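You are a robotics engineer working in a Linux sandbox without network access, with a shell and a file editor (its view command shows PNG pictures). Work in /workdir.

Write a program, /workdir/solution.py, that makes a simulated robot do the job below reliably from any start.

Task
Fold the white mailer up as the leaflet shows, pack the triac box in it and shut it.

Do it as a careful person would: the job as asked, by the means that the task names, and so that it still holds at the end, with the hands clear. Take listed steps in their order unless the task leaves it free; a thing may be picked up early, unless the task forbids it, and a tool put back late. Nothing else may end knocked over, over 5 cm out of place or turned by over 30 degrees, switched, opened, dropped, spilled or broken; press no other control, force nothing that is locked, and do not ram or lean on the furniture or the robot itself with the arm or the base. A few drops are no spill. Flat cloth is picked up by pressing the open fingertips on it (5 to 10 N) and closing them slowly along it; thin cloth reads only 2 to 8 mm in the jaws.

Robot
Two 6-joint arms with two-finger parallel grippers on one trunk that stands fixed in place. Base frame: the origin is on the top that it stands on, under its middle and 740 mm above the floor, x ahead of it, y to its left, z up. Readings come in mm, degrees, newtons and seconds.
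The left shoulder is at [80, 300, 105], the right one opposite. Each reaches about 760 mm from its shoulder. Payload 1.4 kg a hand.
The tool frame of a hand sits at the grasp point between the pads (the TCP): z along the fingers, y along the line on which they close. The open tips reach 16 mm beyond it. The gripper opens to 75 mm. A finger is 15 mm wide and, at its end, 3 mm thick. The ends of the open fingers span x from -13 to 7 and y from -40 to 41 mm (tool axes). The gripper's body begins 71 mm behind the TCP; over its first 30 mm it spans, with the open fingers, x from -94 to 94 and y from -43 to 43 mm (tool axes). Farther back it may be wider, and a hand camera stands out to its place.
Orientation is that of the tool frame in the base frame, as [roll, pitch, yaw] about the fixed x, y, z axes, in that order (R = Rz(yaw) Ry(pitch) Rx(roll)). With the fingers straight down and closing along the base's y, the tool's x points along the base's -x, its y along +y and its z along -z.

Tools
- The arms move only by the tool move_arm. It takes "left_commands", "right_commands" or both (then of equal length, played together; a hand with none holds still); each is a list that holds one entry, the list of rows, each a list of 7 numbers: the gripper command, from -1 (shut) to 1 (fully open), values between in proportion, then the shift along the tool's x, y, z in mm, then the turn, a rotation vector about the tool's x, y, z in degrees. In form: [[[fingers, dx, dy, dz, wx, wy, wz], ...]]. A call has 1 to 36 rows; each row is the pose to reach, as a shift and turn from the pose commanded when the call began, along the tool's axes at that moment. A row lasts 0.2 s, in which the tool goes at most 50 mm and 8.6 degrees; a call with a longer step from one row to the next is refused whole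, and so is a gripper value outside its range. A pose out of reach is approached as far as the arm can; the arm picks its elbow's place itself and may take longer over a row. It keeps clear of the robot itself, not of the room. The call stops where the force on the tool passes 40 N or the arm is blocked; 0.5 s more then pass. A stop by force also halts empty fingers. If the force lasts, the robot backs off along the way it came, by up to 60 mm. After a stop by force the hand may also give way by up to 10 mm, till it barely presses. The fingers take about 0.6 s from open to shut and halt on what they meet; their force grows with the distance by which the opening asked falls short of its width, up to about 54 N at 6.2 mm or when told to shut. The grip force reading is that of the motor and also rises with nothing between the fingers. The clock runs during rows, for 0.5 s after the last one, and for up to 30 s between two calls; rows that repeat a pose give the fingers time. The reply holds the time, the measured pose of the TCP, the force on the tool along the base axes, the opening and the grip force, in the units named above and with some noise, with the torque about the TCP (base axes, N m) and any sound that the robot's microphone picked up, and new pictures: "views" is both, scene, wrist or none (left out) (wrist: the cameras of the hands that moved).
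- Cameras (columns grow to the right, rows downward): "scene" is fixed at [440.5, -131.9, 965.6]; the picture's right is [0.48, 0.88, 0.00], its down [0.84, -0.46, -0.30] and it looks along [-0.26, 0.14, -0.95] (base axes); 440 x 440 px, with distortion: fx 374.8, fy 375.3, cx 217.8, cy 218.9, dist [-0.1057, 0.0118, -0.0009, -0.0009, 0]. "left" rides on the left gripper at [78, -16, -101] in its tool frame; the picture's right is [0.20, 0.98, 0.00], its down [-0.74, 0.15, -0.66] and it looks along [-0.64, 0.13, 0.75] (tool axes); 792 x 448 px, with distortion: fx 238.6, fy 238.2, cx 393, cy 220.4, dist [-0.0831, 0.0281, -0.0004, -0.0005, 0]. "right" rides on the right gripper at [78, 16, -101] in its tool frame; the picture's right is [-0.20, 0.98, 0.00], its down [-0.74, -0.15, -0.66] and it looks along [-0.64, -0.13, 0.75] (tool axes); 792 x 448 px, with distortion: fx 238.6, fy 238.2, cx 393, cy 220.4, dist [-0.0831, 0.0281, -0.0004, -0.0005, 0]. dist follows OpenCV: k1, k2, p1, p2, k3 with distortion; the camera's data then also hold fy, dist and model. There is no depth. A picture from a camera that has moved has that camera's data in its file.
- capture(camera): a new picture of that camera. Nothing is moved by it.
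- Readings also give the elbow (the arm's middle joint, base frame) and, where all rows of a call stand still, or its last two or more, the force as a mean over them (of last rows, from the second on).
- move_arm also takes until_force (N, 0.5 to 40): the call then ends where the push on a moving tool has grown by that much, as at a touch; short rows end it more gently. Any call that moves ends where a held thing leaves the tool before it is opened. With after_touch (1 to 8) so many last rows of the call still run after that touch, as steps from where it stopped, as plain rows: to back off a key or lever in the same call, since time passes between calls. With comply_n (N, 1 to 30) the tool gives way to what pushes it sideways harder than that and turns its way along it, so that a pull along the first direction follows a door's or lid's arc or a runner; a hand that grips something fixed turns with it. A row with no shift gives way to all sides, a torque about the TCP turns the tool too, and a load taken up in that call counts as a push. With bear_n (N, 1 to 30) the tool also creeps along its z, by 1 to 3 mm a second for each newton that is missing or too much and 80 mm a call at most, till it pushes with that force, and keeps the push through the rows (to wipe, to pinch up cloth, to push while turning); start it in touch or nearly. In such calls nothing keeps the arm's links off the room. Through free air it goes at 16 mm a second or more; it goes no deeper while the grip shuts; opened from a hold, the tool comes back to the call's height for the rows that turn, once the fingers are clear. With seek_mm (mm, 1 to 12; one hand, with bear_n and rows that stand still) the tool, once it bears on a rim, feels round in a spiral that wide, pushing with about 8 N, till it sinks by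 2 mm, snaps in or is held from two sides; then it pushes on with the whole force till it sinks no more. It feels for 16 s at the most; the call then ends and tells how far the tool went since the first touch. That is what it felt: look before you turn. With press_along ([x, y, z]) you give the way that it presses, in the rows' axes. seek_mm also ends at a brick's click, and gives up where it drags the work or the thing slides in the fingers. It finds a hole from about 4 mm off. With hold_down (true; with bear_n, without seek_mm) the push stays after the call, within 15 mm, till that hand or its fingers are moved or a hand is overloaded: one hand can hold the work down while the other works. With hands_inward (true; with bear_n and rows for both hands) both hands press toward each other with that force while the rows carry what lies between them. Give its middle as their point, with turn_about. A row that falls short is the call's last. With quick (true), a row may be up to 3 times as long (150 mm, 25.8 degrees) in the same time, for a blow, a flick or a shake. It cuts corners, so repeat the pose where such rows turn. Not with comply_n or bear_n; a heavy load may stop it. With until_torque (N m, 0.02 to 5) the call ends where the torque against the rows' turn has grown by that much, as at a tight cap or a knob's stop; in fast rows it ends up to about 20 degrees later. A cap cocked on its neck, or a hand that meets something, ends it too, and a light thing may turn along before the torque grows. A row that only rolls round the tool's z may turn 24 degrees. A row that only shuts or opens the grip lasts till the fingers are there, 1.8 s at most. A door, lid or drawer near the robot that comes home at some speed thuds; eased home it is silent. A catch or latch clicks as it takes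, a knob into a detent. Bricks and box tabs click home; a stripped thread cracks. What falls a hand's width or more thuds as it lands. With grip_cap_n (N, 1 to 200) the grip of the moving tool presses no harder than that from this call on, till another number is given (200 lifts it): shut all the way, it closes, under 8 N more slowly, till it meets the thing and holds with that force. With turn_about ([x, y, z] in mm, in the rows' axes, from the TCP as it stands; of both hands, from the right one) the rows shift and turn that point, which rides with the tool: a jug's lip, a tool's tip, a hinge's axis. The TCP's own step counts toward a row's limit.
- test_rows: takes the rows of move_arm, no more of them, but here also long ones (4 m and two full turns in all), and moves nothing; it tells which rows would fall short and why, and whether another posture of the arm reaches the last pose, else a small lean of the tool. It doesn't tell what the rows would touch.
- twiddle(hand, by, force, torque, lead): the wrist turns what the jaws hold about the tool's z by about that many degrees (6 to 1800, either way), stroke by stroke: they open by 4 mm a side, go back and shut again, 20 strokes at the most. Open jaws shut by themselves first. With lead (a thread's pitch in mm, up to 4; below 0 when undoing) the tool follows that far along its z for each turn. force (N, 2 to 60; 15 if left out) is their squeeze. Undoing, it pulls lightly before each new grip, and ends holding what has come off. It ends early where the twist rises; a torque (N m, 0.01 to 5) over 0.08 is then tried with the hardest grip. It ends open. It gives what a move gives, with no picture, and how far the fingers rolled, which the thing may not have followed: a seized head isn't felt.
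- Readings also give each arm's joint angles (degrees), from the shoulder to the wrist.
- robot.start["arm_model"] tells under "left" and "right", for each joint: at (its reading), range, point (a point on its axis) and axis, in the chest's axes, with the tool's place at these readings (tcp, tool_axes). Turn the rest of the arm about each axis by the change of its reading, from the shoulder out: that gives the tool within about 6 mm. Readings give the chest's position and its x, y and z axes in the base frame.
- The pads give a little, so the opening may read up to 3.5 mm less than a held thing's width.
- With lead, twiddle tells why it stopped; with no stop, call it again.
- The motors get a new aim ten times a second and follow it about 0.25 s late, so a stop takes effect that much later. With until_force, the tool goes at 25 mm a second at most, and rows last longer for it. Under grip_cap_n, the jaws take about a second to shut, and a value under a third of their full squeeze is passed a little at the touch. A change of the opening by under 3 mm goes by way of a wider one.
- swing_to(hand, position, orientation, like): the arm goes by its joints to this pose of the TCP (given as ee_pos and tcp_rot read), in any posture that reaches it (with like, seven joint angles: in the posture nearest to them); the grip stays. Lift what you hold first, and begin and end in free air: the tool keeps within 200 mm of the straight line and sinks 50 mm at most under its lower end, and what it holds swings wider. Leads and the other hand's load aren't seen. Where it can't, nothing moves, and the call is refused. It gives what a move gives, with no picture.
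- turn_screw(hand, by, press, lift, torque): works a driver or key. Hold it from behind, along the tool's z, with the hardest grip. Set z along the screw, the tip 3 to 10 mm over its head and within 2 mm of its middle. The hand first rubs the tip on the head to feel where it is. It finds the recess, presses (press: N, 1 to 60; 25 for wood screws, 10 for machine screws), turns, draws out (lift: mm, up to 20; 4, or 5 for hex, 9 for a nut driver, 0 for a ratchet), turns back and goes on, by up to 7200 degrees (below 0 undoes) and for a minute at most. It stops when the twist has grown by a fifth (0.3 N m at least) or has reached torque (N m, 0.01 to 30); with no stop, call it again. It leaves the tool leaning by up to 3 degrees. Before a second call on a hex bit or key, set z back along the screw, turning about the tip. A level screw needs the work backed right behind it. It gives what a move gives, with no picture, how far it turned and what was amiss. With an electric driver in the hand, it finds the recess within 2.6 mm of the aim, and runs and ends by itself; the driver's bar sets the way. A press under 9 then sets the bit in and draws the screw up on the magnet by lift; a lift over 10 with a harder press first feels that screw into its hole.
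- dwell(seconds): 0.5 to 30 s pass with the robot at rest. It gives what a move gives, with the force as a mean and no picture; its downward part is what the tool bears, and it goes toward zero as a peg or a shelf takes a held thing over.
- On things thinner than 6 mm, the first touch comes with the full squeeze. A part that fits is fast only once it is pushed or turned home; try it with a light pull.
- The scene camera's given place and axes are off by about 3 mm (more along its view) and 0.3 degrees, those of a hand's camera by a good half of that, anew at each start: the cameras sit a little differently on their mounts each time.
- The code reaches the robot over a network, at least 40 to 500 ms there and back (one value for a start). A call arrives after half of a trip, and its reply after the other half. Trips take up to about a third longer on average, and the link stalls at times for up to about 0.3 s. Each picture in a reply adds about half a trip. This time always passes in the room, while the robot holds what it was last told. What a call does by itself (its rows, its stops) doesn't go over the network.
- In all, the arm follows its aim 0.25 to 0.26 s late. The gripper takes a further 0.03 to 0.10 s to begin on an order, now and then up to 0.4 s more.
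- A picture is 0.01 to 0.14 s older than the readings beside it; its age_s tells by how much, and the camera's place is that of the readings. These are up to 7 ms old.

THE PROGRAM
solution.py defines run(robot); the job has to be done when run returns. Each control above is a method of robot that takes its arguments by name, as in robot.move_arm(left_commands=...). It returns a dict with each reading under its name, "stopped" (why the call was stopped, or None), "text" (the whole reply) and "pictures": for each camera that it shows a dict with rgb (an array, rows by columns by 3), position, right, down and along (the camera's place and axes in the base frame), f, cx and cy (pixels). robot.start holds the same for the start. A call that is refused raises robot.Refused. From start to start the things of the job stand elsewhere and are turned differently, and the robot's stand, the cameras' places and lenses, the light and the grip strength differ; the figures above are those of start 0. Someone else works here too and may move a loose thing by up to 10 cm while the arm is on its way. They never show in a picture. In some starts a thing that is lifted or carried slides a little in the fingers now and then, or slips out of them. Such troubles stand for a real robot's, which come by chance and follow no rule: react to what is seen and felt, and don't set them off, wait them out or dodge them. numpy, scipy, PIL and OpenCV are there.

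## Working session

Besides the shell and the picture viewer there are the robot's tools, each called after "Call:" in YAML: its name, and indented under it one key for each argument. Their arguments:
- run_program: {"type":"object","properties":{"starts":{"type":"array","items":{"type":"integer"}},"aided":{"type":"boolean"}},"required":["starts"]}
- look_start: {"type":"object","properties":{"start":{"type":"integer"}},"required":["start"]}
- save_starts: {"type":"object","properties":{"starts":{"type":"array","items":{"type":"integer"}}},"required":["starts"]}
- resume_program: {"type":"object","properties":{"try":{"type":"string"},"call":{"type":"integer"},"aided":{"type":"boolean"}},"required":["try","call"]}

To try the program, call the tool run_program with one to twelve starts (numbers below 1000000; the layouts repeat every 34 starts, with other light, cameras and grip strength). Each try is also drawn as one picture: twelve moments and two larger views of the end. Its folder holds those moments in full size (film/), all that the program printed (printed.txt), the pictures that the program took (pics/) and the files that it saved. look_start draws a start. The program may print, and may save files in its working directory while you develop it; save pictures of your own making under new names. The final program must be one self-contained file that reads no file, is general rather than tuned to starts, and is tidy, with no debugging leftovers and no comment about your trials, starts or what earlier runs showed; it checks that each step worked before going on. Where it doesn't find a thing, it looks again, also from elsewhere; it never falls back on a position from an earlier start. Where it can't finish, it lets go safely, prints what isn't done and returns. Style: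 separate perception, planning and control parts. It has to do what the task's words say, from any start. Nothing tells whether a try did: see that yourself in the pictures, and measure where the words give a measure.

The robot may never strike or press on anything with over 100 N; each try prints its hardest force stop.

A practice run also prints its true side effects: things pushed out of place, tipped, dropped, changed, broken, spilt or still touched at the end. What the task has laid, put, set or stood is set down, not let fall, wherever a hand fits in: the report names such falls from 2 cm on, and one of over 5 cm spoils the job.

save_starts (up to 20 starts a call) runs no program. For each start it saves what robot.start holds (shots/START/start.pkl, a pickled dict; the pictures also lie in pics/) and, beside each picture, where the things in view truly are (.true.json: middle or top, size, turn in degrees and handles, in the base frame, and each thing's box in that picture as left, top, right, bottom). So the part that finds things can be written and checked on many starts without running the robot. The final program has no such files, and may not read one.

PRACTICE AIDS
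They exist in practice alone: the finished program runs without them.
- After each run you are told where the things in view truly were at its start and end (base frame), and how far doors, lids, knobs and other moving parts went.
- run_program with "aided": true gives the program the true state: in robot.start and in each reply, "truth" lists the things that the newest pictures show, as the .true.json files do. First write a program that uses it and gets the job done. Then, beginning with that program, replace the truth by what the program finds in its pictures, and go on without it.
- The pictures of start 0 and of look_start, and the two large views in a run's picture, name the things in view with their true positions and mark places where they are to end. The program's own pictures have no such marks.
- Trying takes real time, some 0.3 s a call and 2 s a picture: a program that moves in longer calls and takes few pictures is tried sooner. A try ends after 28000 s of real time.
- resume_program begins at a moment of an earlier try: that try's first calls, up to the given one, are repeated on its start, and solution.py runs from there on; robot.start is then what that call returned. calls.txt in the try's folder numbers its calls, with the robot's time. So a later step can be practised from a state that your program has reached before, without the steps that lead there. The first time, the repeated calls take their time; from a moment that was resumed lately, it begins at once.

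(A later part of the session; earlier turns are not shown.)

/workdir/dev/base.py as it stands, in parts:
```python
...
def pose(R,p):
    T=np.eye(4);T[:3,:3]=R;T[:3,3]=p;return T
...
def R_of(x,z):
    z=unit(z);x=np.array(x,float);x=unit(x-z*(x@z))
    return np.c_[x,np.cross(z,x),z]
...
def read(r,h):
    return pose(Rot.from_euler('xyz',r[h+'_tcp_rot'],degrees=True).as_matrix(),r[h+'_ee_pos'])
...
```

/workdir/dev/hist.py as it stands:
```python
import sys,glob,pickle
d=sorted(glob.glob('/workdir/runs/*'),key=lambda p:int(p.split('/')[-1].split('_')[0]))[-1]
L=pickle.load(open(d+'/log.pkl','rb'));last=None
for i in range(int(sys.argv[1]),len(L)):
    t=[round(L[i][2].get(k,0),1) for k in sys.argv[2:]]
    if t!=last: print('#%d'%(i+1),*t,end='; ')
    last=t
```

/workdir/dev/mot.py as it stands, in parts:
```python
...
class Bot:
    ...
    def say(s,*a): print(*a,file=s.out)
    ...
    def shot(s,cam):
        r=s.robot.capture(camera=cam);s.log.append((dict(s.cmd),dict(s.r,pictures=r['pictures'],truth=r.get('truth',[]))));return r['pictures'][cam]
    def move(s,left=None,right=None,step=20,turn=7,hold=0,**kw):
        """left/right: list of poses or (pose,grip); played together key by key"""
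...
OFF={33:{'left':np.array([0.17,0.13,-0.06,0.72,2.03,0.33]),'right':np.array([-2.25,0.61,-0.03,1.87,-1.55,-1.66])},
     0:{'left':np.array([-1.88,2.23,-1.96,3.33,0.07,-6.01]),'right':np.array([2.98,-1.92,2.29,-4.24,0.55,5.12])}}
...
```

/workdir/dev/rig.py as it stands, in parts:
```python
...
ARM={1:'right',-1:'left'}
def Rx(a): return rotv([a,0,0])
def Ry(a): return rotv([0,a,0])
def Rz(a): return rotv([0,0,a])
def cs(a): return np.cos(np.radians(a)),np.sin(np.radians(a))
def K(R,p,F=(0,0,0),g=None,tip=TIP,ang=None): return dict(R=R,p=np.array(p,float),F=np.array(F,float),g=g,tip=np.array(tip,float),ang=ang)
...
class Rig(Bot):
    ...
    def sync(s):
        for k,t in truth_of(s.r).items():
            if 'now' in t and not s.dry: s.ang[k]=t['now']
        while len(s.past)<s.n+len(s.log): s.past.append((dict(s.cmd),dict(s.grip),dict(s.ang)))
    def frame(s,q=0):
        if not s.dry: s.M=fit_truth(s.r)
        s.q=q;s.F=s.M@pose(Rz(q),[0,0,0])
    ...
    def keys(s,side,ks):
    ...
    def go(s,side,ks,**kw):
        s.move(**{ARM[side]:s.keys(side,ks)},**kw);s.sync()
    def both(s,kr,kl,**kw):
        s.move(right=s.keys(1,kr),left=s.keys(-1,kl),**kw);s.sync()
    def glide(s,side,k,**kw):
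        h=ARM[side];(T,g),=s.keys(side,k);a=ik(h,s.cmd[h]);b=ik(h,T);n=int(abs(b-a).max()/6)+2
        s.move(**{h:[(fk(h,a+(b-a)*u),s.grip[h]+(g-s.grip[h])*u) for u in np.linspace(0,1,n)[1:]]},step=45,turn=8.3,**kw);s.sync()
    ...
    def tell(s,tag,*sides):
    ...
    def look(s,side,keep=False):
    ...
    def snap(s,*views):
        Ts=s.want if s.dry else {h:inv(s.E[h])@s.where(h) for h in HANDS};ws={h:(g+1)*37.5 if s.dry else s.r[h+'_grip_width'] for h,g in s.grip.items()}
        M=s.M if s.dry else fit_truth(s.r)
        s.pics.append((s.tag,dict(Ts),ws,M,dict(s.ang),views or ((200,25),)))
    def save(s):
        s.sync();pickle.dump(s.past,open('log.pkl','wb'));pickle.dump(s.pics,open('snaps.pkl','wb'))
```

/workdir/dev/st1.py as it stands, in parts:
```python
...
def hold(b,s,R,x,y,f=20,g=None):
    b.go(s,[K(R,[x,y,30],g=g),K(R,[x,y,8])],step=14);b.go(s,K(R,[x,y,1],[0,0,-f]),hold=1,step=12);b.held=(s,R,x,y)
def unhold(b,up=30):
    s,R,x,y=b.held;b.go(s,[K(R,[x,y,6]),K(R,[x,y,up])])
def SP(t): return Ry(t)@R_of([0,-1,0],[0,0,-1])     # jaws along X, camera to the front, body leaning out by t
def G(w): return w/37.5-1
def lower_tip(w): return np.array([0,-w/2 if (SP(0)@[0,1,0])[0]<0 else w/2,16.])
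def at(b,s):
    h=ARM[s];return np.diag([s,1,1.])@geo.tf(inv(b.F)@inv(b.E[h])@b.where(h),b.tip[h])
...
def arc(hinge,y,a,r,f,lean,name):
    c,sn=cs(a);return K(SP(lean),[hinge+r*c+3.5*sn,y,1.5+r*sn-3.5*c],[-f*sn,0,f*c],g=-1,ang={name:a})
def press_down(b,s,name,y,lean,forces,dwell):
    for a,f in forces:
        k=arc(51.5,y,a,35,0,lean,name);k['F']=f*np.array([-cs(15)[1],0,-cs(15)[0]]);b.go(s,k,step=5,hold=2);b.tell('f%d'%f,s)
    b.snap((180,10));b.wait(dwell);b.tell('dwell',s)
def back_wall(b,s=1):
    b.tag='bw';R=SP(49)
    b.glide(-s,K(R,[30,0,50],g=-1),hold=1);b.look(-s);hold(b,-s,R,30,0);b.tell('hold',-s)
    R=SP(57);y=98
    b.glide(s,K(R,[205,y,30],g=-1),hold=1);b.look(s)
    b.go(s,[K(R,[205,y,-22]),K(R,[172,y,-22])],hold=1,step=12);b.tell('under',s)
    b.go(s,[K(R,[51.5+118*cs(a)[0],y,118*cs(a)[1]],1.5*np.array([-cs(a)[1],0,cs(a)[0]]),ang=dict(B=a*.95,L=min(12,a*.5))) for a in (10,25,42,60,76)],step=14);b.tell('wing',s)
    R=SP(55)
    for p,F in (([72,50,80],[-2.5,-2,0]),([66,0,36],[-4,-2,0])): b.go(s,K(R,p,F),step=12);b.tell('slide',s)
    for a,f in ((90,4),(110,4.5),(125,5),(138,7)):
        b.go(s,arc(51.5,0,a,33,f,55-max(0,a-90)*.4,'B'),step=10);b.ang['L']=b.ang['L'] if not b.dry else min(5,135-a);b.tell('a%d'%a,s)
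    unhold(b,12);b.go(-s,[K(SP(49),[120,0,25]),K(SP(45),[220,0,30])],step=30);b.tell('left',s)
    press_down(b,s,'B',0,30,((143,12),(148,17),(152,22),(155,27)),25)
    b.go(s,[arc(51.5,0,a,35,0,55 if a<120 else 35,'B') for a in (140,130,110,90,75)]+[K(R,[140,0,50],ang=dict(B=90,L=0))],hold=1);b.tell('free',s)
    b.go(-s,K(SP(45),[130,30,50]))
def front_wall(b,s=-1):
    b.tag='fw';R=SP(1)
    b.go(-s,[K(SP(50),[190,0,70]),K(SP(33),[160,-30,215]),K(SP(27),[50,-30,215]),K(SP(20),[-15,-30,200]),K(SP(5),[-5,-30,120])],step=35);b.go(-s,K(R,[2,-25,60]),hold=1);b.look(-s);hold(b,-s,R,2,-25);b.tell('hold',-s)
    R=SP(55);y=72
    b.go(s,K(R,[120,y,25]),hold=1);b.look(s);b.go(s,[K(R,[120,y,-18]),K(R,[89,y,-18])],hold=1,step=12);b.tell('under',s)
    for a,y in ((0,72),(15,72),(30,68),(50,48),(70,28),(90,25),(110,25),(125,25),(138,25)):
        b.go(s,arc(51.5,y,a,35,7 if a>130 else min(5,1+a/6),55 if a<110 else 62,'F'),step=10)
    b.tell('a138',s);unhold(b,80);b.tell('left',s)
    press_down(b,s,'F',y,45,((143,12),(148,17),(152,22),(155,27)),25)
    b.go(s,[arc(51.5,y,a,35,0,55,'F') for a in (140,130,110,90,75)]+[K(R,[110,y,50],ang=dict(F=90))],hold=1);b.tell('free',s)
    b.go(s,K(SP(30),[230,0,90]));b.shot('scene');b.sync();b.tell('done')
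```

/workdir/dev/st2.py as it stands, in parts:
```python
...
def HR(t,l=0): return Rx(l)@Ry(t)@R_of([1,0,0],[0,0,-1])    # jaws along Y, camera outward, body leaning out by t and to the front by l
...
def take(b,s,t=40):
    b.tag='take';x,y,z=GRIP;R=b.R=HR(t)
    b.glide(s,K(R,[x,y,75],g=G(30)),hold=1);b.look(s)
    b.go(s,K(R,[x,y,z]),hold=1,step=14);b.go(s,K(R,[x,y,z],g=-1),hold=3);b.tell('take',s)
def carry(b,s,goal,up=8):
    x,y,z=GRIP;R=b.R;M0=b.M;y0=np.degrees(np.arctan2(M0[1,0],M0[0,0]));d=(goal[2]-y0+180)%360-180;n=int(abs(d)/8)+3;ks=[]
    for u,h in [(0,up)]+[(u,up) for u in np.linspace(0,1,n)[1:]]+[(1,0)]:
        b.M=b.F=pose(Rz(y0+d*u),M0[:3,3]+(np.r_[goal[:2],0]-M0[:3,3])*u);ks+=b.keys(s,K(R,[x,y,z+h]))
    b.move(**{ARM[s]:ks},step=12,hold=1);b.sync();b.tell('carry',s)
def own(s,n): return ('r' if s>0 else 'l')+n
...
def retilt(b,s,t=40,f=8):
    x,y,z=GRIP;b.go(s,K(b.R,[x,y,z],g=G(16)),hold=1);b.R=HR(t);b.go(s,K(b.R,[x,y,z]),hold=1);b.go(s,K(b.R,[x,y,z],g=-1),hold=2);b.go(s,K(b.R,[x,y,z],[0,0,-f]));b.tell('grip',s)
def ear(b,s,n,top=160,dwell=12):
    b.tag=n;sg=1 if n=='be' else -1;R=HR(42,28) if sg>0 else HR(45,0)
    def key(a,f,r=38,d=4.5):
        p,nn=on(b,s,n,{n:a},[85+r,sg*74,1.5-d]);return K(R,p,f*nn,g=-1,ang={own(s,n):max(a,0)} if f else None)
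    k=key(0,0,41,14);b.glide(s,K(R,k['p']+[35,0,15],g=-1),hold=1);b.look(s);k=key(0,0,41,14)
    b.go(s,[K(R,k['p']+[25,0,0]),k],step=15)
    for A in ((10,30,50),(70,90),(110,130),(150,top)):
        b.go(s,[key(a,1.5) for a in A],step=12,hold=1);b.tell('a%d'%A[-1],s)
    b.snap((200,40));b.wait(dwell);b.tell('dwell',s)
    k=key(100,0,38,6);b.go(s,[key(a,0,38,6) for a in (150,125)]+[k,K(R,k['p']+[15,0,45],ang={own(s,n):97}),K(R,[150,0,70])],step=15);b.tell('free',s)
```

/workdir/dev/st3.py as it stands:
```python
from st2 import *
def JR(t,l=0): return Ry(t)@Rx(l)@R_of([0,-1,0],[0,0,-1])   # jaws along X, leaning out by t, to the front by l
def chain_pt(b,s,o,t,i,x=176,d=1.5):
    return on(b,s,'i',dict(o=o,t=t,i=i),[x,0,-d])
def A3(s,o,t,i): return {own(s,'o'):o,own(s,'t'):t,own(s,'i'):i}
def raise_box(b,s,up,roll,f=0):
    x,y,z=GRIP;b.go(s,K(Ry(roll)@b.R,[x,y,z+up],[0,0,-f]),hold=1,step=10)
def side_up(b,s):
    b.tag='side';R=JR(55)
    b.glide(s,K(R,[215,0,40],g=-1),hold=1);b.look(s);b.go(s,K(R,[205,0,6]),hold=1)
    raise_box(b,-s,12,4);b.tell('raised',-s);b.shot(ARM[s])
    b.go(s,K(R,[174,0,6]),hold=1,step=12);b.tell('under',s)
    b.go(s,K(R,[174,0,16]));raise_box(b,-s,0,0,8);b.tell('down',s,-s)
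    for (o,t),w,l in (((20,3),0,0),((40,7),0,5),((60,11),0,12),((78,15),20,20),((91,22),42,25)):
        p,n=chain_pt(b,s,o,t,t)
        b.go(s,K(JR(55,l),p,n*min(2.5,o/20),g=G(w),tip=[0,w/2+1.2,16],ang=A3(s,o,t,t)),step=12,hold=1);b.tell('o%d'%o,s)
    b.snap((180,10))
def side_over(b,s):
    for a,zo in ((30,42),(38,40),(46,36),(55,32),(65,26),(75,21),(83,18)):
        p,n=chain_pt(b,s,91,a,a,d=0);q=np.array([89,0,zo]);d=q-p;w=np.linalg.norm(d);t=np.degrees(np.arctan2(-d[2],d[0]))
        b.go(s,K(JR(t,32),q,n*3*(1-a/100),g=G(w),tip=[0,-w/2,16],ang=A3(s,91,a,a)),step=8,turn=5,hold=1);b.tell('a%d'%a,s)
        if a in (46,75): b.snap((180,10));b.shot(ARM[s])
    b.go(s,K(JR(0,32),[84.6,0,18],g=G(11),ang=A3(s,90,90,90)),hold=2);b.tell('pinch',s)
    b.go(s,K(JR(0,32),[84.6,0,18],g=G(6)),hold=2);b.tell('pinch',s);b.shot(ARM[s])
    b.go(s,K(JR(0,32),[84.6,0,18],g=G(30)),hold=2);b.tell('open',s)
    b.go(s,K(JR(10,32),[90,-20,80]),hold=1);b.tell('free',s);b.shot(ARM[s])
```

```bash
cd /workdir && python - <<'E'
s=open('dev/st1.py').read()
s=s.replace("((143,12),(148,17),(152,22),(155,27)),25","((143,12),(148,17)),20")
s=s.replace("def G(w)","def JR(t,l=0): return Ry(t)@Rx(l)@R_of([0,-1,0],[0,0,-1])\ndef G(w)")
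a=s.index("    b.tag='fw'");e=s.index("    R=SP(55);y=72")
s=s[:a]+"""    b.tag='fw';R=JR(0,25)
    b.go(-s,[K(SP(50),[190,0,70]),K(JR(30,25),[160,-30,235]),K(JR(22,30),[50,-30,235]),K(JR(15,30),[-45,-30,225]),K(JR(3,28),[-45,-25,130]),K(R,[-40,-20,50])],step=35,hold=1);b.look(-s);b.go(-s,K(R,[0,-20,35]));hold(b,-s,R,0,-20);b.tell('hold',-s)
"""+s[e:]
s=s.replace("b.tell('a138',s);unhold(b,80);b.tell('left',s)","b.tell('a138',s)").replace("    b.go(s,K(SP(30),[230,0,90]));b.shot","    unhold(b,70);b.go(s,K(SP(30),[230,0,90]));b.shot")
open('dev/st1.py','w').write(s)
s=open('dev/st2.py').read()
s=s.replace("top=160","top=146").replace("k=key(0,0,41,14)","k=key(-20,0,41,14)").replace("((10,30,50),(70,90),(110,130),(150,top))","((-10,10,30,50,70,90),(110,130,top))").replace("for a in (150,125)]","for a in (140,120)]").replace("k=key(100,0,38,6)","k=key(90,0,38,6)").replace("own(s,n):97","own(s,n):90")
s+='''def nudge_wall(b,s):
    b.tag='nudge';R=HR(58)
    b.go(s,[K(HR(50),[160,40,100]),K(R,[150,100,108]),K(R,[98,100,108])],step=25);b.go(s,K(R,[98,42,108]),step=10,hold=2);b.tell('nudge',s)
    b.go(s,[K(R,[98,70,108]),K(R,[150,70,108])],step=15);b.tell('after',s)
'''
open('dev/st2.py','w').write(s)
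s=open('dev/st3.py').read()
s=s.replace("x=176","x=174").replace("raise_box(b,-s,0,0,8);b.tell('down',s,-s)","raise_box(b,-s,-1,0);raise_box(b,-s,0,0,8);b.tell('down',s,-s);b.frame(0)")
a=s.index('def side_over')
s=s[:a]+'''def side_over(b,s):
    for a,zo in ((30,36),(38,30),(46,26),(55,23),(65,21),(75,20),(83,20)):
        p,n=chain_pt(b,s,91,a,a,d=0);q=np.array([90,0,zo]);d=q-p;w=np.linalg.norm(d);t=np.degrees(np.arctan2(-d[2],d[0]))
        b.go(s,K(JR(t,32),q,n*3*(a<60)+[0,0,-3*(a>60)],g=G(w),tip=[0,-w/2,16],ang=A3(s,91,a,a)),step=8,turn=5,hold=1);b.tell('a%d'%a,s)
        if a in (46,75): b.snap((180,10));b.shot(ARM[s])
    b.go(s,K(JR(0,32),[84.6,0,20],[0,0,-3],g=G(9),ang=A3(s,90,90,90)),hold=2);b.tell('pinch',s)
    b.go(s,K(JR(0,32),[84.6,0,20],[0,0,-3],g=-1),hold=3,grip_cap_n=12);b.tell('pinch',s);b.shot(ARM[s])
    b.go(s,K(JR(0,32),[84.6,0,18],[0,0,-15]),hold=2);b.tell('push',s)
    b.go(s,K(JR(0,32),[84.6,0,18]));b.go(s,K(JR(0,32),[84.6,0,18],g=G(26)),hold=2,grip_cap_n=200);b.tell('open',s)
    b.go(s,K(JR(10,32),[90,-20,80]),hold=1);b.tell('free',s);b.shot(ARM[s])
'''
open('dev/st3.py','w').write(s)
s=open('dev/rig.py').read()
s=s.replace("        s.move(**{ARM[side]:s.keys(side,ks)},**kw);s.sync()\n","""        s.move(**{ARM[side]:s.keys(side,ks)},**kw);s.sync()
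        for _ in range(2):
            if 'held thing' in (s.r['stopped'] or ''): s.say('again');s.move(**{ARM[side]:s.keys(side,ks[-1] if isinstance(ks,list) else ks)},**kw);s.sync()
""")
open('dev/rig.py','w').write(s)
E
cat > solution.py <<'E'
import sys; sys.path.insert(0,'/workdir/dev')
from st3 import *
def run(robot):
    b=Rig(robot,OFF[33],(24,17))
    if b.dry: b.M=pose(Rz(180),[295,50,0])
    try:
        b.frame(90);back_wall(b);front_wall(b);b.frame(0);b.go(1,K(HR(15),[20,-30,100]));take(b,1,15);carry(b,1,(235,-30,270))
        b.frame(0);b.look(1);retilt(b,1);ear(b,-1,'fe');ear(b,-1,'be');nudge_wall(b,-1);b.frame(0);side_up(b,-1);side_over(b,-1);b.shot('scene');b.sync();b.tell('end')
    finally: b.save()
E
python dev/dry.py 33
```

```text
bw [30  0  1] l.fing[base+7 F+7]
hold [172  98 -22] l.fing[base+7 F+7] r.fing[lw+3]
under [139  98  79] l.fing[base+7 F+7]
a125 [29  0 26] l.fing[base+7 F+7] l.body[L+3 T+3 lw+4]
fw [  0 -20  35] r.body[L+7 T+7]
fw [  0 -20   8] r.body[L+7]
hold [ 89  72 -18] l.fing[F+3 lfe+6] r.body[L+7]
under [86 72 -2] l.fing[F+7] r.body[L+7]
under [77 48 26] r.body[L+7]
under [43 25 36] r.body[L+7] cmd:HANDS 18
under [34 25 32] r.fing[F+7] r.body[L+7] cmd:HANDS 14
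a138 [26 25 25] r.fing[F+2] r.body[L+7] HANDS 2
dwell [27 25 27] r.fing[F+3] r.body[L+7] HANDS 16 cmd:HANDS 8
dwell [43 25 36] r.body[L+7] cmd:HANDS 23
dwell [55 25 36] r.body[L+7]
free [  0 -20  70] r.body[L+7 T+7]
take [ 40 -52  26] r.fing[F-1]
a90 [ 64 -19  24] l.fing[lfe+7] r.fing[F-1]
dwell [ 60 -22  24] r.fing[F-1]
be [144  79  24] l.fing[lw+2] l.body[lw+7] r.fing[F-1]
be [119  79  24] l.fing[lbe+8 lw-1] l.body[lw-1] r.fing[F-1]
be [123  49  24] l.body[lw+8] r.fing[F-1]
be [120  36  24] r.fing[F-1]
a90 [76 14 24] l.fing[lfe+8] r.fing[F-1]
a90 [64 19 24] r.fing[F-1]
a90 [56 27 24] l.body[lw+6] r.fing[F-1]
dwell [60 22 24] r.fing[F-1]
dwell [71 16 24] l.fing[lfe+7] r.fing[F-1]
dwell [91 14 24] r.fing[F-1]
nudge [ 98  42 108] l.fing[lw+1] r.fing[F-1]
nudge [ 98  70 108] r.fing[F-1]
down [169   0  31] l.fing[li+5] r.fing[F-1]
o40 [122   0  80] r.fing[F-1]
a38 [90  0 26] l.fing[lw+6] r.fing[F-1]
a46 [90  0 23] l.fing[L+6 lo+8 lw+3] l.body[lw+6] r.fing[F-1]
a55 [90  0 21] l.fing[L+3 lo+6 li+7 lw+3] l.body[L+6 lw+6] r.fing[F-1]
a65 [90  0 20] l.fing[L+3 lfe+6 lo+4 li+4 lw+3] l.body[L+6 lw+6] r.fing[F-1]
a75 [90  0 20] l.fing[L+3 lfe+4 lo+1 lt+4 li+3 lw+3] l.body[L+6 lw+6] r.fing[F-1]
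push [85  0 18] l.fing[L+3 lo+8 lw+3] l.body[L+6 lw+6] r.fing[F-1]
open [ 90 -20  80] r.fing[F-1]
```

```bash
cd /workdir && python - <<'E'
s=open('dev/st1.py').read()
s=s.replace("b.tell('a138',s)\n    press_down(b,s,'F'","b.tell('a138',s);unhold(b,70)\n    press_down(b,s,'F'").replace("    unhold(b,70);b.go(s,K(SP(30)","    b.go(s,K(SP(30)").replace("press_down(b,s,'F',y,45","press_down(b,s,'F',y,55")
open('dev/st1.py','w').write(s)
s=open('dev/st2.py').read()
s=s.replace("return K(R,p,f*nn,g=-1","return K(R if sg<0 or a>40 else HR(50,0 if a<0 else 12),p,f*nn,g=-1").replace("k=key(-20,0,41,14);b.glide(s,K(R,","k=key(-20,0,43,12);b.glide(s,K(k['R'],").replace("k=key(-20,0,41,14)\n    b.go(s,[K(R,","k=key(-20,0,43,12)\n    b.go(s,[K(k['R'],").replace("def key(a,f,r=38,d=4.5):","def key(a,f,r=40,d=4.5):")
open('dev/st2.py','w').write(s)
s=open('dev/st3.py').read()
s=s.replace("[x,0,-d]","[x,-7,-d]").replace("[90,0,zo]","[90,-7,zo]").replace("84.6,0,","84.6,-7,").replace(",32)",",36)")
open('dev/st3.py','w').write(s)
E
python dev/dry.py 33 | sed 's/r.fing.F-1.//' | awk 'NF>5' | tail -32
```

```text
bw [30  0  1] l.fing[base+7 F+7]
hold [172  98 -22] l.fing[base+7 F+7] r.fing[lw+3]
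under [139  98  79] l.fing[base+7 F+7]
a125 [29  0 26] l.fing[base+7 F+7] l.body[L+3 T+3 lw+4]
fw [  0 -20  35] r.body[L+7 T+7]
fw [  0 -20   8] r.body[L+7]
hold [ 89  72 -18] l.fing[F+3 lfe+6] r.body[L+7]
under [86 72 -2] l.fing[F+7] r.body[L+7]
under [43 25 36] r.body[L+7] cmd:HANDS 18
under [34 25 32] r.fing[F+7] r.body[L+7] cmd:HANDS 14
a138 [  0 -20   6] r.fing[F+5] r.body[L+7]
a138 [  0 -20  70] r.body[L+7 T+7]
a90 [ 63 -18  24] l.fing[lfe+7] 
be [121  77  24] l.fing[lw+2] l.body[lw+4] 
nudge [ 98  42 108] l.fing[lw+1] 
a55 [90 -7 21] l.fing[lo+6 li+7] 
a65 [90 -7 20] l.fing[lfe+6 lo+3 li+4] 
a75 [90 -7 20] l.fing[lfe+4 lo+1 lt+4 li+2] 
pinch [85 -7 18] l.fing[lfe-1 lo-1 lt-1 li-1]  cmd:l-post 19
push [85 -7 18] l.fing[lfe-1 lo-1 lt-1 li-1] 
```

Call:
resume_program:
  try: "024_start33"
  call: 17
  aided: true

```text
start 33: the program crashed; ended at 189 s after 56 calls; force stops 0; side effects: mailer right dust is still touched; picture: runs/030_start33/film.png
truly, at the start (base frame, mm): white mailer middle [252.0, -7.0, 2.0], turned 89.0 degrees; triac box middle [228.0, 252.0, 14.0], turned -118.0 degrees; white mailer inside top [248.0, -7.0, 3.0], turned 89.0 degrees; white mailer right inner wall middle [256.0, 159.0, 2.0], turned to 0.0 degrees (shut 90.0, open 0.0); white mailer left inner wall middle [248.0, -174.0, 2.0], turned to 0.0 degrees (shut 90.0, open 0.0); white mailer left front ear middle [324.0, -116.0, 2.0], turned to -0.0 degrees (shut 90.0, open 0.0); white mailer right front ear middle [329.0, 98.0, 2.0], turned to -0.0 degrees (shut 90.0, open 0.0); white mailer left wall top middle [249.0, -147.0, 2.0], turned to -0.0 degrees (shut 90.0, open 0.0); white mailer right wall top middle [256.0, 132.0, 2.0], turned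 to 0.0 degrees (shut 90.0, open 0.0); white mailer left outer wall middle [249.0, -120.0, 2.0], turned to -0.0 degrees (shut 90.0, open 0.0); white mailer right outer wall middle [255.0, 105.0, 2.0], turned to -0.0 degrees (shut 90.0, open 0.0); white mailer left back ear middle [175.0, -112.0, 2.0], turned to 0.0 degrees (shut 90.0, open 0.0); white mailer right back ear middle [181.0, 102.0, 2.0], turned to 0.0 degrees (shut 90.0, open 0.0); white mailer front wall middle [327.0, -9.0, 2.0], turned to 0.0 degrees (shut 90.0, open 0.0); white mailer right lid wing middle [104.0, 91.0, 2.0], turned to 0.0 degrees (shut 90.0, open 0.0); white mailer left lid wing middle [99.0, -98.0, 2.0], turned to 0.0 degrees (shut 90.0, open 0.0)
truly, at the end (base frame, mm): white mailer middle [326.0, 34.0, 54.0], turned 131.0 degrees; triac box middle [230.0, 360.0, 14.0], turned 180.0 degrees; white mailer inside top [324.0, 32.0, 51.0], turned 131.0 degrees; white mailer right back ear middle [229.0, 92.0, 4.0], turned to -5.8 degrees (shut 90.0, open 0.0); white mailer right lid wing middle [179.0, 32.0, 7.0], turned to -0.1 degrees (shut 90.0, open 0.0); white mailer right outer wall middle [253.0, 119.0, 56.0], turned to 0.1 degrees (shut 90.0, open 0.0); white mailer right wall top middle [235.0, 140.0, 56.0], turned to -0.0 degrees (shut 90.0, open 0.0); white mailer back wall middle [297.0, 9.0, 5.0], turned to 74.9 degrees (shut 90.0, open 0.0); white mailer lid middle [241.0, -39.0, 6.0], turned to 0.2 degrees (shut 90.0, open 0.0); white mailer right inner wall middle [218.0, 160.0, 56.0], turned to -0.0 degrees (shut 90.0, open 0.0); white mailer right front ear middle [264.0, 120.0, 127.0], turned to -1.3 degrees (shut 90.0, open 0.0); white mailer tuck flap middle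 [188.0, -84.0, 7.0], turned to 0.0 degrees (shut 90.0, open 0.0); white mailer front wall middle [333.0, 38.0, 127.0], turned to 31.3 degrees (shut 90.0, open 0.0); white mailer left lid wing middle [301.0, -111.0, 5.0], turned to 1.3 degrees (shut 90.0, open 0.0); white mailer left back ear middle [367.0, -71.0, 0.0], turned to -11.3 degrees (shut 90.0, open 0.0); white mailer left outer wall middle [400.0, -52.0, 53.0], turned to -0.3 degrees (shut 90.0, open 0.0)
truly, parts that move: white mailer right inner wall turns from 90 (shut) to 0 (open) degrees: 0 at the start, 0 to 0 on the way, -0 at the end; white mailer left inner wall turns from 90 (shut) to 0 (open) degrees: 0 at the start, 0 to 0 on the way, -0 at the end; white mailer left front ear turns from 90 (shut) to 0 (open) degrees: -0 at the start, -0 to -0 on the way, -0 at the end; white mailer right front ear turns from 90 (shut) to 0 (open) degrees: -0 at the start, -1.3 to 0.1 on the way, -1.3 at the end; white mailer left wall top turns from 90 (shut) to 0 (open) degrees: -0 at the start, -0 to -0 on the way, -0 at the end; white mailer right wall top turns from 90 (shut) to 0 (open) degrees: 0 at the start, 0 to 0 on the way, -0 at the end; white mailer left outer wall turns from 90 (shut) to 0 (open) degrees: -0 at the start, -0.3 to -0 on the way, -0.3 at the end; white mailer right outer wall turns from 90 (shut) to 0 (open) degrees: -0 at the start, -0 to 0.1 on the way, 0.1 at the end
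Traceback (most recent call last):
  File "solution.py", line 8, in run
    b.frame(0);b.look(1);retilt(b,1);ear(b,-1,'fe');ear(b,-1,'be');nudge_wall(b,-1);b.frame(0);side_up(b,-1);side_over(b,-1);b.shot('scene');b.sync();b.tell('end')
                                     ~~~^^^^^^^^^^^
  File "/workdir/dev/st2.py", line 24, in ear
    k=key(-20,0,43,12);b.glide(s,K(k['R'],k['p']+[35,0,15],g=-1),hold=1);b.look(s);k=key(-20,0,43,12)
                       ~~~~~~~^^^^^^^^^^^^^^^^^^^^^^^^^^^^^^^^^^^^^^^^^^
  File "/workdir/dev/rig.py", line 57, in glide
    h=ARM[side];(T,g),=s.keys(side,k);a=ik(h,s.cmd[h]);b=ik(h,T);n=int(abs(b-a).max()/6)+2
                                                                   ~~~^^^^^^^^^^^^^^^^^^
ValueError: cannot convert float NaN to integer
```

```bash
cd /workdir && ./o
```

```text
02:21:46
look left 158 168 [-0.6 -0.9 -1.3]
hold #21 l[34 0 0] e[4 0 -1] F[2 -1 21] w0 M0,0,0°t0|  
look right 140 203 [-4.4 -8.3 -2.6]
under #24 r[172 97 -23] e[0 -1 -1] F[1 3 -3] w0 M0,0,0°t0|  
wing #25 r[82 97 109] e[2 -1 -5] F[2 1 0] w0 M0,0,0°t0| B68 L10 lw4  
slide #26 r[73 41 73] e[1 -9 -7] F[3 -2 -2] w0 M0,0,0°t0| B71 L5 lw2  
slide #27 r[62 9 48] e[-4 9 12] F[4 6 4] w0 M0,0,0°t0| B74 L1  
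a90 #28 r[48 10 50] e[-7 10 16] F[4 1 4] w0 M0,0,0°t0| B91  
a110 #29 r[34 10 49] e[-10 10 15] F[3 0 2] w0 M0,0,0°t0| B109  
a125 #30 r[25 10 45] e[-11 10 14] F[3 0 4] w0 M0,0,0°t0| B121  
a138 #31 r[19 8 35] e[-10 8 9] F[4 0 5] w0 M0,0,0°t0| B135  
left #33 r[19 8 35] e[-11 8 8] F[3 0 3] w0 M0,0,0°t0|  
f12 #34 r[18 7 30] e[-8 7 5] F[1 0 8] w0 M0,0,0°t0| B140 lbe-7 rbe-7  
f17 #35 r[16 6 27] e[-7 6 4] F[0 0 13] w0 M0,0,0°t0| B144 lbe-15 rbe-15  
dwell #36 r[15 7 25] e[-9 7 2] F[1 1 14] w0 M0,0,0°t0| B148 lbe-28 rbe-28  
free #37 r[140 -2 47] e[0 -2 -3] F[-1 0 -1] w0 M1,0,0°t0| B88 lbe-13 rbe-13  
look right 125 162 [ 6.1 -2.5  0.6]
hold #43 r[ 2 -25 2] e[2 -5 1] F[1 -1 22] w0 M0,0,0°t0|  
look left 123 175 [-0.4  2.  -2.4]
under #46 l[89 73 -19] e[0 1 -1] F[1 1 0] w0 M0,0,0°t0|  
a138 #55 l[51 32 3] e[23 7 -24] F[17 1 6] w0 M0,2,-1°t0| F51  
f12 #57 l[34 20 2] e[ 9 -5 -23] F[2 -1 5] w0 M-1,16,-6°t12| F32 B83  
f17 #58 l[35 19 1] e[11 -6 -22] F[5 0 10] w0 M-1,16,-6°t12|  
dwell #59 l[35 19 1] e[11 -6 -22] F[4 -1 11] w0 M-1,16,-6°t12|  
free #60 l[109 26 51] e[-1 1 1] F[1 3 0] w0 M-2,14,-7°t0|  
done #62 M-2,14,-7°t0|  
look right 104 167 [ 3.8 -1.6 -0.1]
take #67 r[39 -50 26] e[-1 2 0] F[0 0 0] w0 M0,0,0°t0|  
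carry #68 r[41 -52 28] e[1 0 2] F[0 0 1] w0 M-49,51,-80°t35| B76 rbe-10  
look right 54 198 [-9.  12.5 -0.2]
grip #73 r[52 -41 6] e[12 12 -20] F[1 -2 6] w0 M-42,-7,-60°t74| lbe-11 rbe-6  
  File "/workdir/dev/st2.py", line 24, in ear
    k=key(-20,0,43,12);b.glide(s,K(k['R'],k['p']+[35,0,15],g=-1),hold=1);b.look(s);k=key(-20,0,43,12)
                       ~~~~~~~^^^^^^^^^^^^^^^^^^^^^^^^^^^^^^^^^^^^^^^^^^
  File "/workdir/dev/rig.py", line 57, in glide
    h=ARM[side];(T,g),=s.keys(side,k);a=ik(h,s.cmd[h]);b=ik(h,T);n=int(abs(b-a).max()/6)+2
```

```bash
cd /workdir && awk '/^#/{n=$1} /left_ee_pos|left_force|stopped|reach/{if(n>="#46"&&n<="#56")printf "%s %s\n",n,$0}' runs/030*/replies.txt | cut -c1-150; python dev/hist.py 44 F B | cut -c1-300
```

```text
#46 left_ee_pos: [361.0, 161.3, -7.5]
#46 left_force: [0.5, 1.0, 0.3]
#47 left_ee_pos: [361.1, 159.2, 5.3]
#47 left_force: [0.2, -0.1, -3.2]
#48 left_ee_pos: [360.6, 158.9, 13.9]
#48 left_force: [-2.5, -0.7, -4.5]
#49 left_ee_pos: [360.2, 154.1, 25.5]
#49 left_force: [3.2, 1.1, -5.3]
#50 left_ee_pos: [352.9, 149.6, 37.3]
#50 left_force: [2.0, 2.5, -3.9]
#51 left_ee_pos: [331.5, 142.9, 37.5]
#51 left_force: [4.0, 5.6, -3.6]
#52 left_ee_pos: [327.2, 134.5, 36.8]
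#52 left_force: [2.3, 6.3, -2.9]
#53 left_ee_pos: [322.0, 127.8, 27.2]
#53 left_force: [-0.1, 9.5, -1.9]
#54 left_ee_pos: [320.5, 123.7, 17.9]
#54 left_force: [1.0, 9.5, -2.5]
#55 left_ee_pos: [320.5, 120.9, 15.3]
#55 left_force: [-0.4, 17.3, 6.1]
#56 left_ee_pos: [315.2, 102.6, 22.4]
#56 left_force: [0.4, 1.5, 0.3]
#45 0.2 88.2; #47 7.8 88.2; #48 16.7 88.2; #49 31.3 88.2; #50 45.5 88.1; #51 49.4 88.1; #52 59.4 88.1; #53 65.1 88.1; #54 50.4 87.9; #55 51.1 87.9; #56 32.8 83.5; #57 32.3 82.8; #58 32.2 82.7; #60 31.9 82.1; #68 31.9 76.1; #70 31.3 74.5; #73 31.3 74.9; 
```

```bash
cd /workdir && python - <<'E'
s=open('dev/st1.py').read()
a=s.index('def front_wall')
s=s[:a]+'''def polar(b,s):
    p=at(b,s);x,z=p[0]-51.5,p[2]-1.5;r=np.hypot(x,z);return np.degrees(np.arctan2(z,x)+3.5/r),r
def push_arc(b,s,name,y,r,steps,out=.7):
    extra=0
    for a,f,lean in steps:
        k=arc(51.5,y,a,r,f+extra,lean,name);k['F']+=out*np.array([cs(a)[0],0,cs(a)[1]]);b.go(s,k,step=8,hold=1);b.tell('a%d'%a,s)
        if not b.dry:
            am,rm=polar(b,s);extra=np.clip(extra+.13*(a-am),-2,6);b.say('    a%d r%d x%.1f'%(am,rm,extra))
def front_wall(b,s=-1):
    b.tag='fw';R=JR(0,25)
    b.go(-s,[K(SP(50),[190,0,70]),K(JR(30,25),[160,-30,235]),K(JR(22,30),[50,-30,235]),K(JR(15,30),[-45,-30,225]),K(JR(3,28),[-45,-25,130]),K(R,[-40,-10,50])],step=35,hold=1);b.look(-s);b.go(-s,K(R,[0,-5,35]));hold(b,-s,R,0,-5,24);b.tell('hold',-s)
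    R=SP(55);y=70
    b.go(s,K(R,[120,y,25]),hold=1);b.look(s);b.go(s,[K(R,[120,y,-18]),K(R,[90,y,-18])],hold=1,step=12);b.tell('under',s)
    b.go(s,arc(51.5,y,0,39,2,55,'F'));push_arc(b,s,'F',y,40,[(15,4,55),(32,5.5,55),(50,6.5,55),(68,7,55),(86,7,55),(104,7,55),(120,7,55),(135,7,55)])
    press_down(b,s,'F',y,55,((143,11),(148,15)),20,40)
    b.go(s,[arc(51.5,y,a,39,0,55,'F') for a in (140,130,110,90,75)]+[K(R,[110,y,50],ang=dict(F=90))],hold=1);b.tell('free',s)
    unhold(b,70);b.go(s,K(SP(30),[230,0,90]));b.shot('scene');b.sync();b.tell('done')
'''
s=s.replace("def press_down(b,s,name,y,lean,forces,dwell):","def press_down(b,s,name,y,lean,forces,dwell,r=42):").replace("k=arc(51.5,y,a,35,0,lean,name)","k=arc(51.5,y,a,r,0,lean,name)")
open('dev/st1.py','w').write(s)
s=open('solution.py').read()
s=s.replace("(24,17)","(30,38)").replace("back_wall(b);front_wall(b);","front_wall(b);assert b.ang['F']>75;")
open('solution.py','w').write(s)
E
python dev/dry.py 33 | sed 's/r.fing.F-1.//' | awk 'NF>5' | head -12; sed -n 36,40p runs/030*/calls.txt | cut -c1-100
```

```text
hold [ 90  70 -18] l.fing[F+4 lfe+7]
a120 [26 70 32] r.fing[F+5] HANDS 17
a90 [ 63 -18  24] l.fing[lfe+7] 
be [121  78  23] l.fing[lw+1] l.body[lw+3] 
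nudge [ 98  42 108] l.fing[lw+3] 
a55 [90 -7 21] l.fing[lo+6 li+7] 
a65 [90 -7 20] l.fing[lfe+6 lo+3 li+4] 
a75 [90 -7 20] l.fing[lfe+4 lo+1 lt+4 li+2] 
pinch [85 -7 18] l.fing[lfe-1 lo-1 lt-1 li-1]  cmd:l-post 19
push [85 -7 18] l.fing[lfe-1 lo-1 lt-1 li-1] 
36 98.6 s dwell
37 102.2 s move_arm
38 104.1 s move_arm
39 109.1 s move_arm
40 109.4 s capture
```

Call:
resume_program:
  try: "030_start33"
  call: 38
  aided: true

```text
start 33: the program crashed; ended at 103 s after 0 calls; force stops 0; side effects: none; picture: runs/031_start33/film.png
truly, at the start (base frame, mm): white mailer middle [252.0, -7.0, 2.0], turned 89.0 degrees; triac box middle [228.0, 252.0, 14.0], turned -118.0 degrees; white mailer inside top [248.0, -7.0, 3.0], turned 89.0 degrees; white mailer right inner wall middle [256.0, 159.0, 2.0], turned to 0.0 degrees (shut 90.0, open 0.0); white mailer left inner wall middle [248.0, -174.0, 2.0], turned to 0.0 degrees (shut 90.0, open 0.0); white mailer left front ear middle [324.0, -116.0, 2.0], turned to -0.0 degrees (shut 90.0, open 0.0); white mailer right front ear middle [329.0, 98.0, 2.0], turned to -0.0 degrees (shut 90.0, open 0.0); white mailer left wall top middle [249.0, -147.0, 2.0], turned to -0.0 degrees (shut 90.0, open 0.0); white mailer right wall top middle [256.0, 132.0, 2.0], turned to 0.0 degrees (shut 90.0, open 0.0); white mailer left outer wall middle [249.0, -120.0, 2.0], turned to -0.0 degrees (shut 90.0, open 0.0); white mailer right outer wall middle [255.0, 105.0, 2.0], turned to -0.0 degrees (shut 90.0, open 0.0); white mailer left back ear middle [175.0, -112.0, 2.0], turned to 0.0 degrees (shut 90.0, open 0.0); white mailer right back ear middle [181.0, 102.0, 2.0], turned to 0.0 degrees (shut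 90.0, open 0.0); white mailer front wall middle [327.0, -9.0, 2.0], turned to 0.0 degrees (shut 90.0, open 0.0); white mailer right lid wing middle [104.0, 91.0, 2.0], turned to 0.0 degrees (shut 90.0, open 0.0); white mailer left lid wing middle [99.0, -98.0, 2.0], turned to 0.0 degrees (shut 90.0, open 0.0)
truly, at the end (base frame, mm): white mailer middle [276.0, 143.0, 2.0], turned -170.0 degrees; triac box middle [230.0, 360.0, 14.0], turned 180.0 degrees; white mailer inside top [277.0, 139.0, 3.0], turned -170.0 degrees; white mailer front wall middle [264.0, 217.0, 2.0], turned to 1.4 degrees (shut 90.0, open 0.0); white mailer tuck flap middle [306.0, -34.0, 111.0], turned to 0.0 degrees (shut 90.0, open 0.0); white mailer left front ear middle [370.0, 234.0, 2.0], turned to -0.0 degrees (shut 90.0, open 0.0); white mailer left outer wall middle [387.0, 162.0, 1.0], turned to -0.3 degrees (shut 90.0, open 0.0); white mailer left wall top middle [414.0, 166.0, 1.0], turned to -0.0 degrees (shut 90.0, open 0.0); white mailer lid middle [297.0, 19.0, 65.0], turned to 1.0 degrees (shut 90.0, open 0.0); white mailer back wall middle [288.0, 74.0, 17.0], turned to 39.9 degrees (shut 90.0, open 0.0); white mailer left back ear middle [393.0, 93.0, 16.0], turned to 0.0 degrees (shut 90.0, open 0.0); white mailer right lid wing middle [205.0, 2.0, 66.0], turned to 0.1 degrees (shut 90.0, open 0.0); white mailer left inner wall middle [440.0, 171.0, 1.0], turned to -0.0 degrees (shut 90.0, open 0.0); white mailer left lid wing middle [390.0, 34.0, 66.0], turned to 1.2 degrees (shut 90.0, open 0.0); white mailer right front ear middle [158.0, 198.0, 2.0], turned to 0.1 degrees (shut 90.0, open 0.0); white mailer right outer wall middle [165.0, 124.0, 2.0], turned to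 0.0 degrees (shut 90.0, open 0.0)
truly, parts that move: white mailer right inner wall turns from 90 (shut) to 0 (open) degrees: 0 at the start, 0 to 0 on the way, 0 at the end; white mailer left inner wall turns from 90 (shut) to 0 (open) degrees: 0 at the start, 0 to 0 on the way, -0 at the end; white mailer left front ear turns from 90 (shut) to 0 (open) degrees: -0 at the start, -0 to -0 on the way, -0 at the end; white mailer right front ear turns from 90 (shut) to 0 (open) degrees: -0 at the start, -0 to 0.1 on the way, 0.1 at the end; white mailer left wall top turns from 90 (shut) to 0 (open) degrees: -0 at the start, -0 to -0 on the way, -0 at the end; white mailer right wall top turns from 90 (shut) to 0 (open) degrees: 0 at the start, 0 to 0 on the way, -0 at the end; white mailer left outer wall turns from 90 (shut) to 0 (open) degrees: -0 at the start, -0.3 to -0 on the way, -0.3 at the end; white mailer right outer wall turns from 90 (shut) to 0 (open) degrees: -0 at the start, -0 to 0.1 on the way, 0 at the end
  r = _umath_linalg.det(a, signature=signature)
Traceback (most recent call last):
  File "solution.py", line 7, in run
    b.frame(90);front_wall(b);assert b.ang['F']>75;b.frame(0);b.go(1,K(HR(15),[20,-30,100]));take(b,1,15);carry(b,1,(235,-30,270))
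                ~~~~~~~~~~^^^
  File "/workdir/dev/st1.py", line 57, in front_wall
    b.go(-s,[K(SP(50),[190,0,70]),K(JR(30,25),[160,-30,235]),K(JR(22,30),[50,-30,235]),K(JR(15,30),[-45,-30,225]),K(JR(3,28),[-45,-25,130]),K(R,[-40,-10,50])],step=35,hold=1);b.look(-s);b.go(-s,K(R,[0,-5,35]));hold(b,-s,R,0,-5,24);b.tell('hold',-s)
    ~~~~^^^^^^^^^^^^^^^^^^^^^^^^^^^^^^^^^^^^^^^^^^^^^^^^^^^^^^^^^^^^^^^^^^^^^^^^^^^^^^^^^^^^^^^^^^^^^^^^^^^^^^^^^^^^^^^^^^^^^^^^^^^^^^^^^^^^^^^^^^^^^^^^^^^^^^^^^^^^^^^^^^^^^^
  File "/workdir/dev/rig.py", line 51, in go
    s.move(**{ARM[side]:s.keys(side,ks)},**kw);s.sync()
    ~~~~~~^^^^^^^^^^^^^^^^^^^^^^^^^^^^^^^^^^^^
  File "/workdir/dev/mot.py", line 81, in move
    D=I@s.motor(h,T);L.append([float(np.clip(g,-1,1))]+[float(v) for v in D[:3,3]]+[float(v) for v in Rot.from_matrix(D[:3,:3]).as_rotvec(degrees=True)])
                                                                                                      ~~~~~~~~~~~~~~~^^^^^^^^^^
  File "scipy/spatial/transform/_rotation.pyx", line 1159, in scipy.spatial.transform._rotation.Rotation.from_matrix
numpy.linalg.LinAlgError: SVD did not converge
```

```bash
cd /workdir && ./o
```

```text
02:25:52
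LIMIT right [nan nan nan nan nan nan]
  File "/workdir/dev/st1.py", line 57, in front_wall
    b.go(-s,[K(SP(50),[190,0,70]),K(JR(30,25),[160,-30,235]),K(JR(22,30),[50,-30,235]),K(JR(15,30),[-45,-30,225]),K(JR(3,28),[-45,-25,130]),K(R,[-40,-10,50])],step=35,hold=1);b.look(-s);b.go(-s,K(R,[0,-5,35]));hold(b,-s,R,0,-5,24);b.tell('hold',-s)
    ~~~~^^^^^^^^^^^^^^^^^^^^^^^^^^^^^^^^^^^^^^^^^^^^^^^^^^^^^^^^^^^^^^^^^^^^^^^^^^^^^^^^^^^^^^^^^^^^^^^^^^^^^^^^^^^^^^^^^^^^^^^^^^^^^^^^^^^^^^^^^^^^^^^^^^^^^^^^^^^^^^^^^^^^^^
  File "/workdir/dev/rig.py", line 51, in go
    s.move(**{ARM[side]:s.keys(side,ks)},**kw);s.sync()grep: /workdir/runs/031_start33/replies.txt: No such file or directory
```

```bash
cd /workdir && ls runs/031*/film; diff <(head -40 runs/031*/calls.txt) <(head -40 runs/030*/calls.txt) | head -40; cat runs/031*/printed.txt | head -5
```

```text
00_41s.png
01_47s.png
02_52s.png
03_52s.png
04_60s.png
05_65s.png
06_70s.png
07_77s.png
08_98s.png
09_98s.png
10_103s.png
11_103s.png
21,38c21,40
< 21 49.2 s move_arm
< 22 52.3 s move_arm
< 23 52.4 s capture
< 24 55.7 s move_arm
< 25 59.7 s move_arm
< 26 61.6 s move_arm
< 27 63.6 s move_arm
< 28 65.0 s move_arm
< 29 66.0 s move_arm
< 30 67.2 s move_arm
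< 31 68.4 s move_arm
< 32 70.2 s move_arm
< 33 72.5 s move_arm
< 34 74.9 s move_arm
< 35 77.0 s move_arm
< 36 97.6 s dwell
< 37 101.1 s move_arm
< 38 102.9 s move_arm
---
> 21 49.4 s move_arm
> 22 52.4 s move_arm
> 23 52.7 s capture
> 24 56.0 s move_arm
> 25 60.0 s move_arm
> 26 62.2 s move_arm
> 27 64.2 s move_arm
> 28 65.6 s move_arm
> 29 66.8 s move_arm
> 30 68.0 s move_arm
> 31 69.2 s move_arm
> 32 71.0 s move_arm
> 33 73.4 s move_arm
> 34 75.8 s move_arm
> 35 77.8 s move_arm
> 36 98.6 s dwell
> 37 102.2 s move_arm
> 38 104.1 s move_arm
> 39 109.1 s move_arm
> 40 109.4 s capture
numpy/linalg/_linalg.py:2431: RuntimeWarning: invalid value encountered in det
  r = _umath_linalg.det(a, signature=signature)
Traceback (most recent call last):
```

View /workdir/runs/031_start33/film.png

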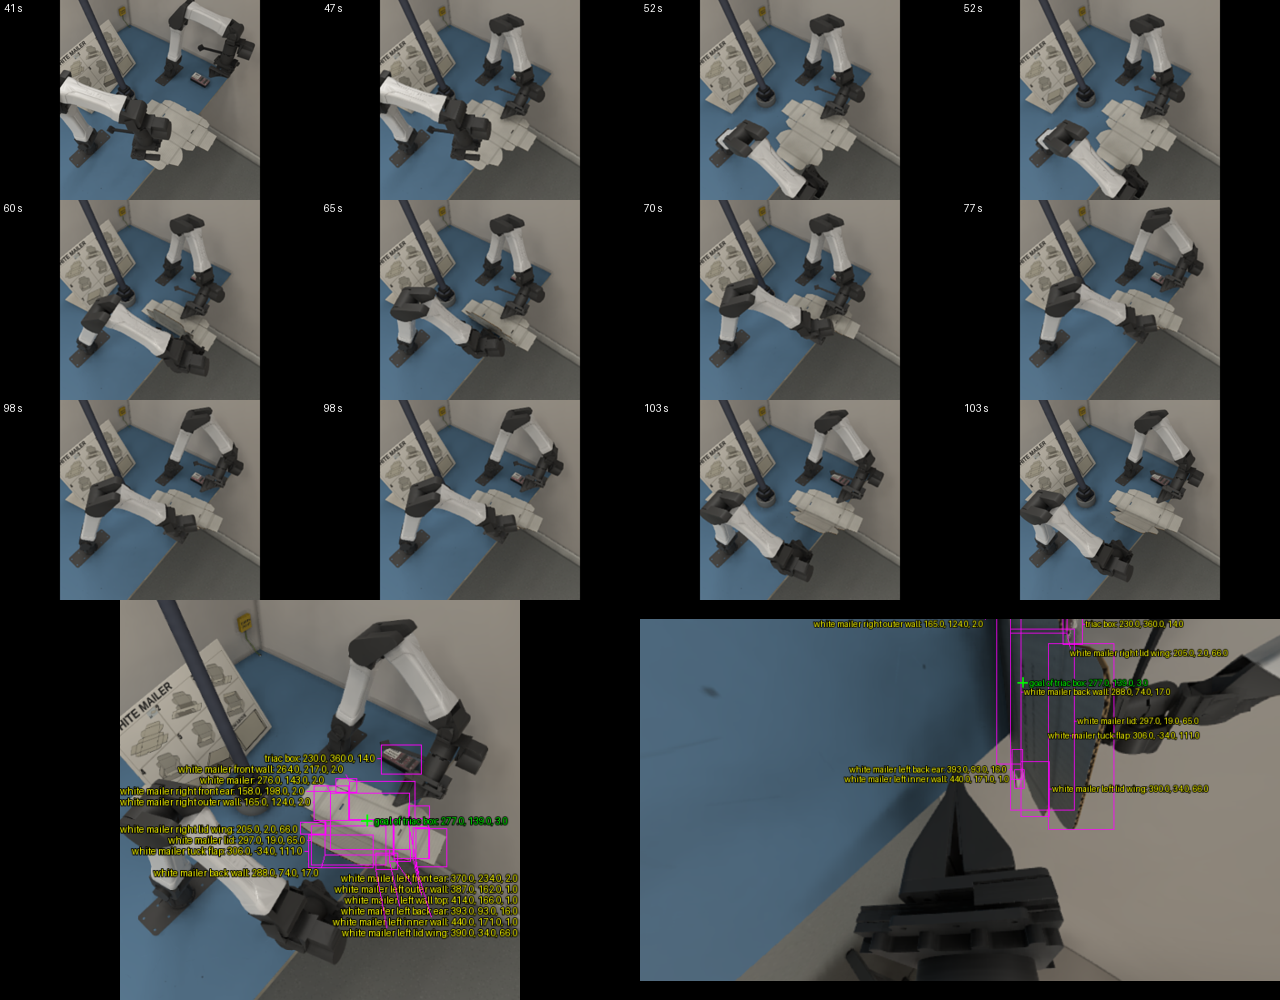

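```bash
cd /workdir && python - <<'E'
s=open('dev/st1.py').read()
a=s.index("    b.go(s,[K(R,[51.5+118*cs(a)[0]");e=s.index("    unhold(b,12)")
s=s[:a]+"""    def wing(a,f): return K(R,[51.5+118*cs(a)[0],y,118*cs(a)[1]],f*np.array([-cs(a)[1],0,cs(a)[0]]),ang=dict(B=max(a*.9,50*(f==0)),L=min(12,a*.5)*(f>0)))
    b.go(s,[wing(a,2) for a in (10,25,42,60,76,90,105)],step=14,hold=10);b.tell('wing',s)
    b.go(s,[wing(a,0) for a in (90,70,50,38)]+[K(SP(62),[140,60,45]),K(SP(62),[105,0,28])],step=20,hold=1);b.tell('off',s)
    push_arc(b,s,'B',0,39,[(48,0,62),(62,3.5,60),(80,6,57),(98,7,52),(116,7,45),(135,7,37)])
"""+s[e:]
s=s.replace("dwell,r=42)","dwell,r=39)")
open('dev/st1.py','w').write(s)
s=open('solution.py').read()
s=s.replace("(30,38)","(24,17)").replace("front_wall(b);","back_wall(b);assert b.ang['B']>75;front_wall(b);")
open('solution.py','w').write(s)
E
python dev/dry.py 33 | sed 's/r.fing.F-1.//' | awk 'NF>5' | head -12
```

```text
bw [30  0  1] l.fing[base+7 F+7]
hold [172  98 -22] l.fing[base+7 F+7] r.fing[lw+3]
under [ 80  98 114] l.fing[base+7 F+7]
wing [ 52  98 118] l.fing[base+7 F+7] r.fing[lw-1]
wing [144  98  73] l.fing[base+7 F+7]
wing [105   0  28] l.fing[base+7 F+7] r.body[L+8 lw+8]
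off [80  0 28] l.fing[base+7 F+7] r.fing[L+2 lw+2] r.body[L-1 T+5 lw-1] r.cam[L+8 T+6]
a48 [73  0 34] l.fing[base+7 F+7] r.body[L+1 lw+1]
a62 [62  0 39] l.fing[base+7 F+7]
fw [ 0 -5 35] r.body[L+7 T+7]
fw [ 0 -5  8] r.body[L+7]
hold [ 90  70 -18] l.fing[F+4 lfe+7] r.body[L+7]
```

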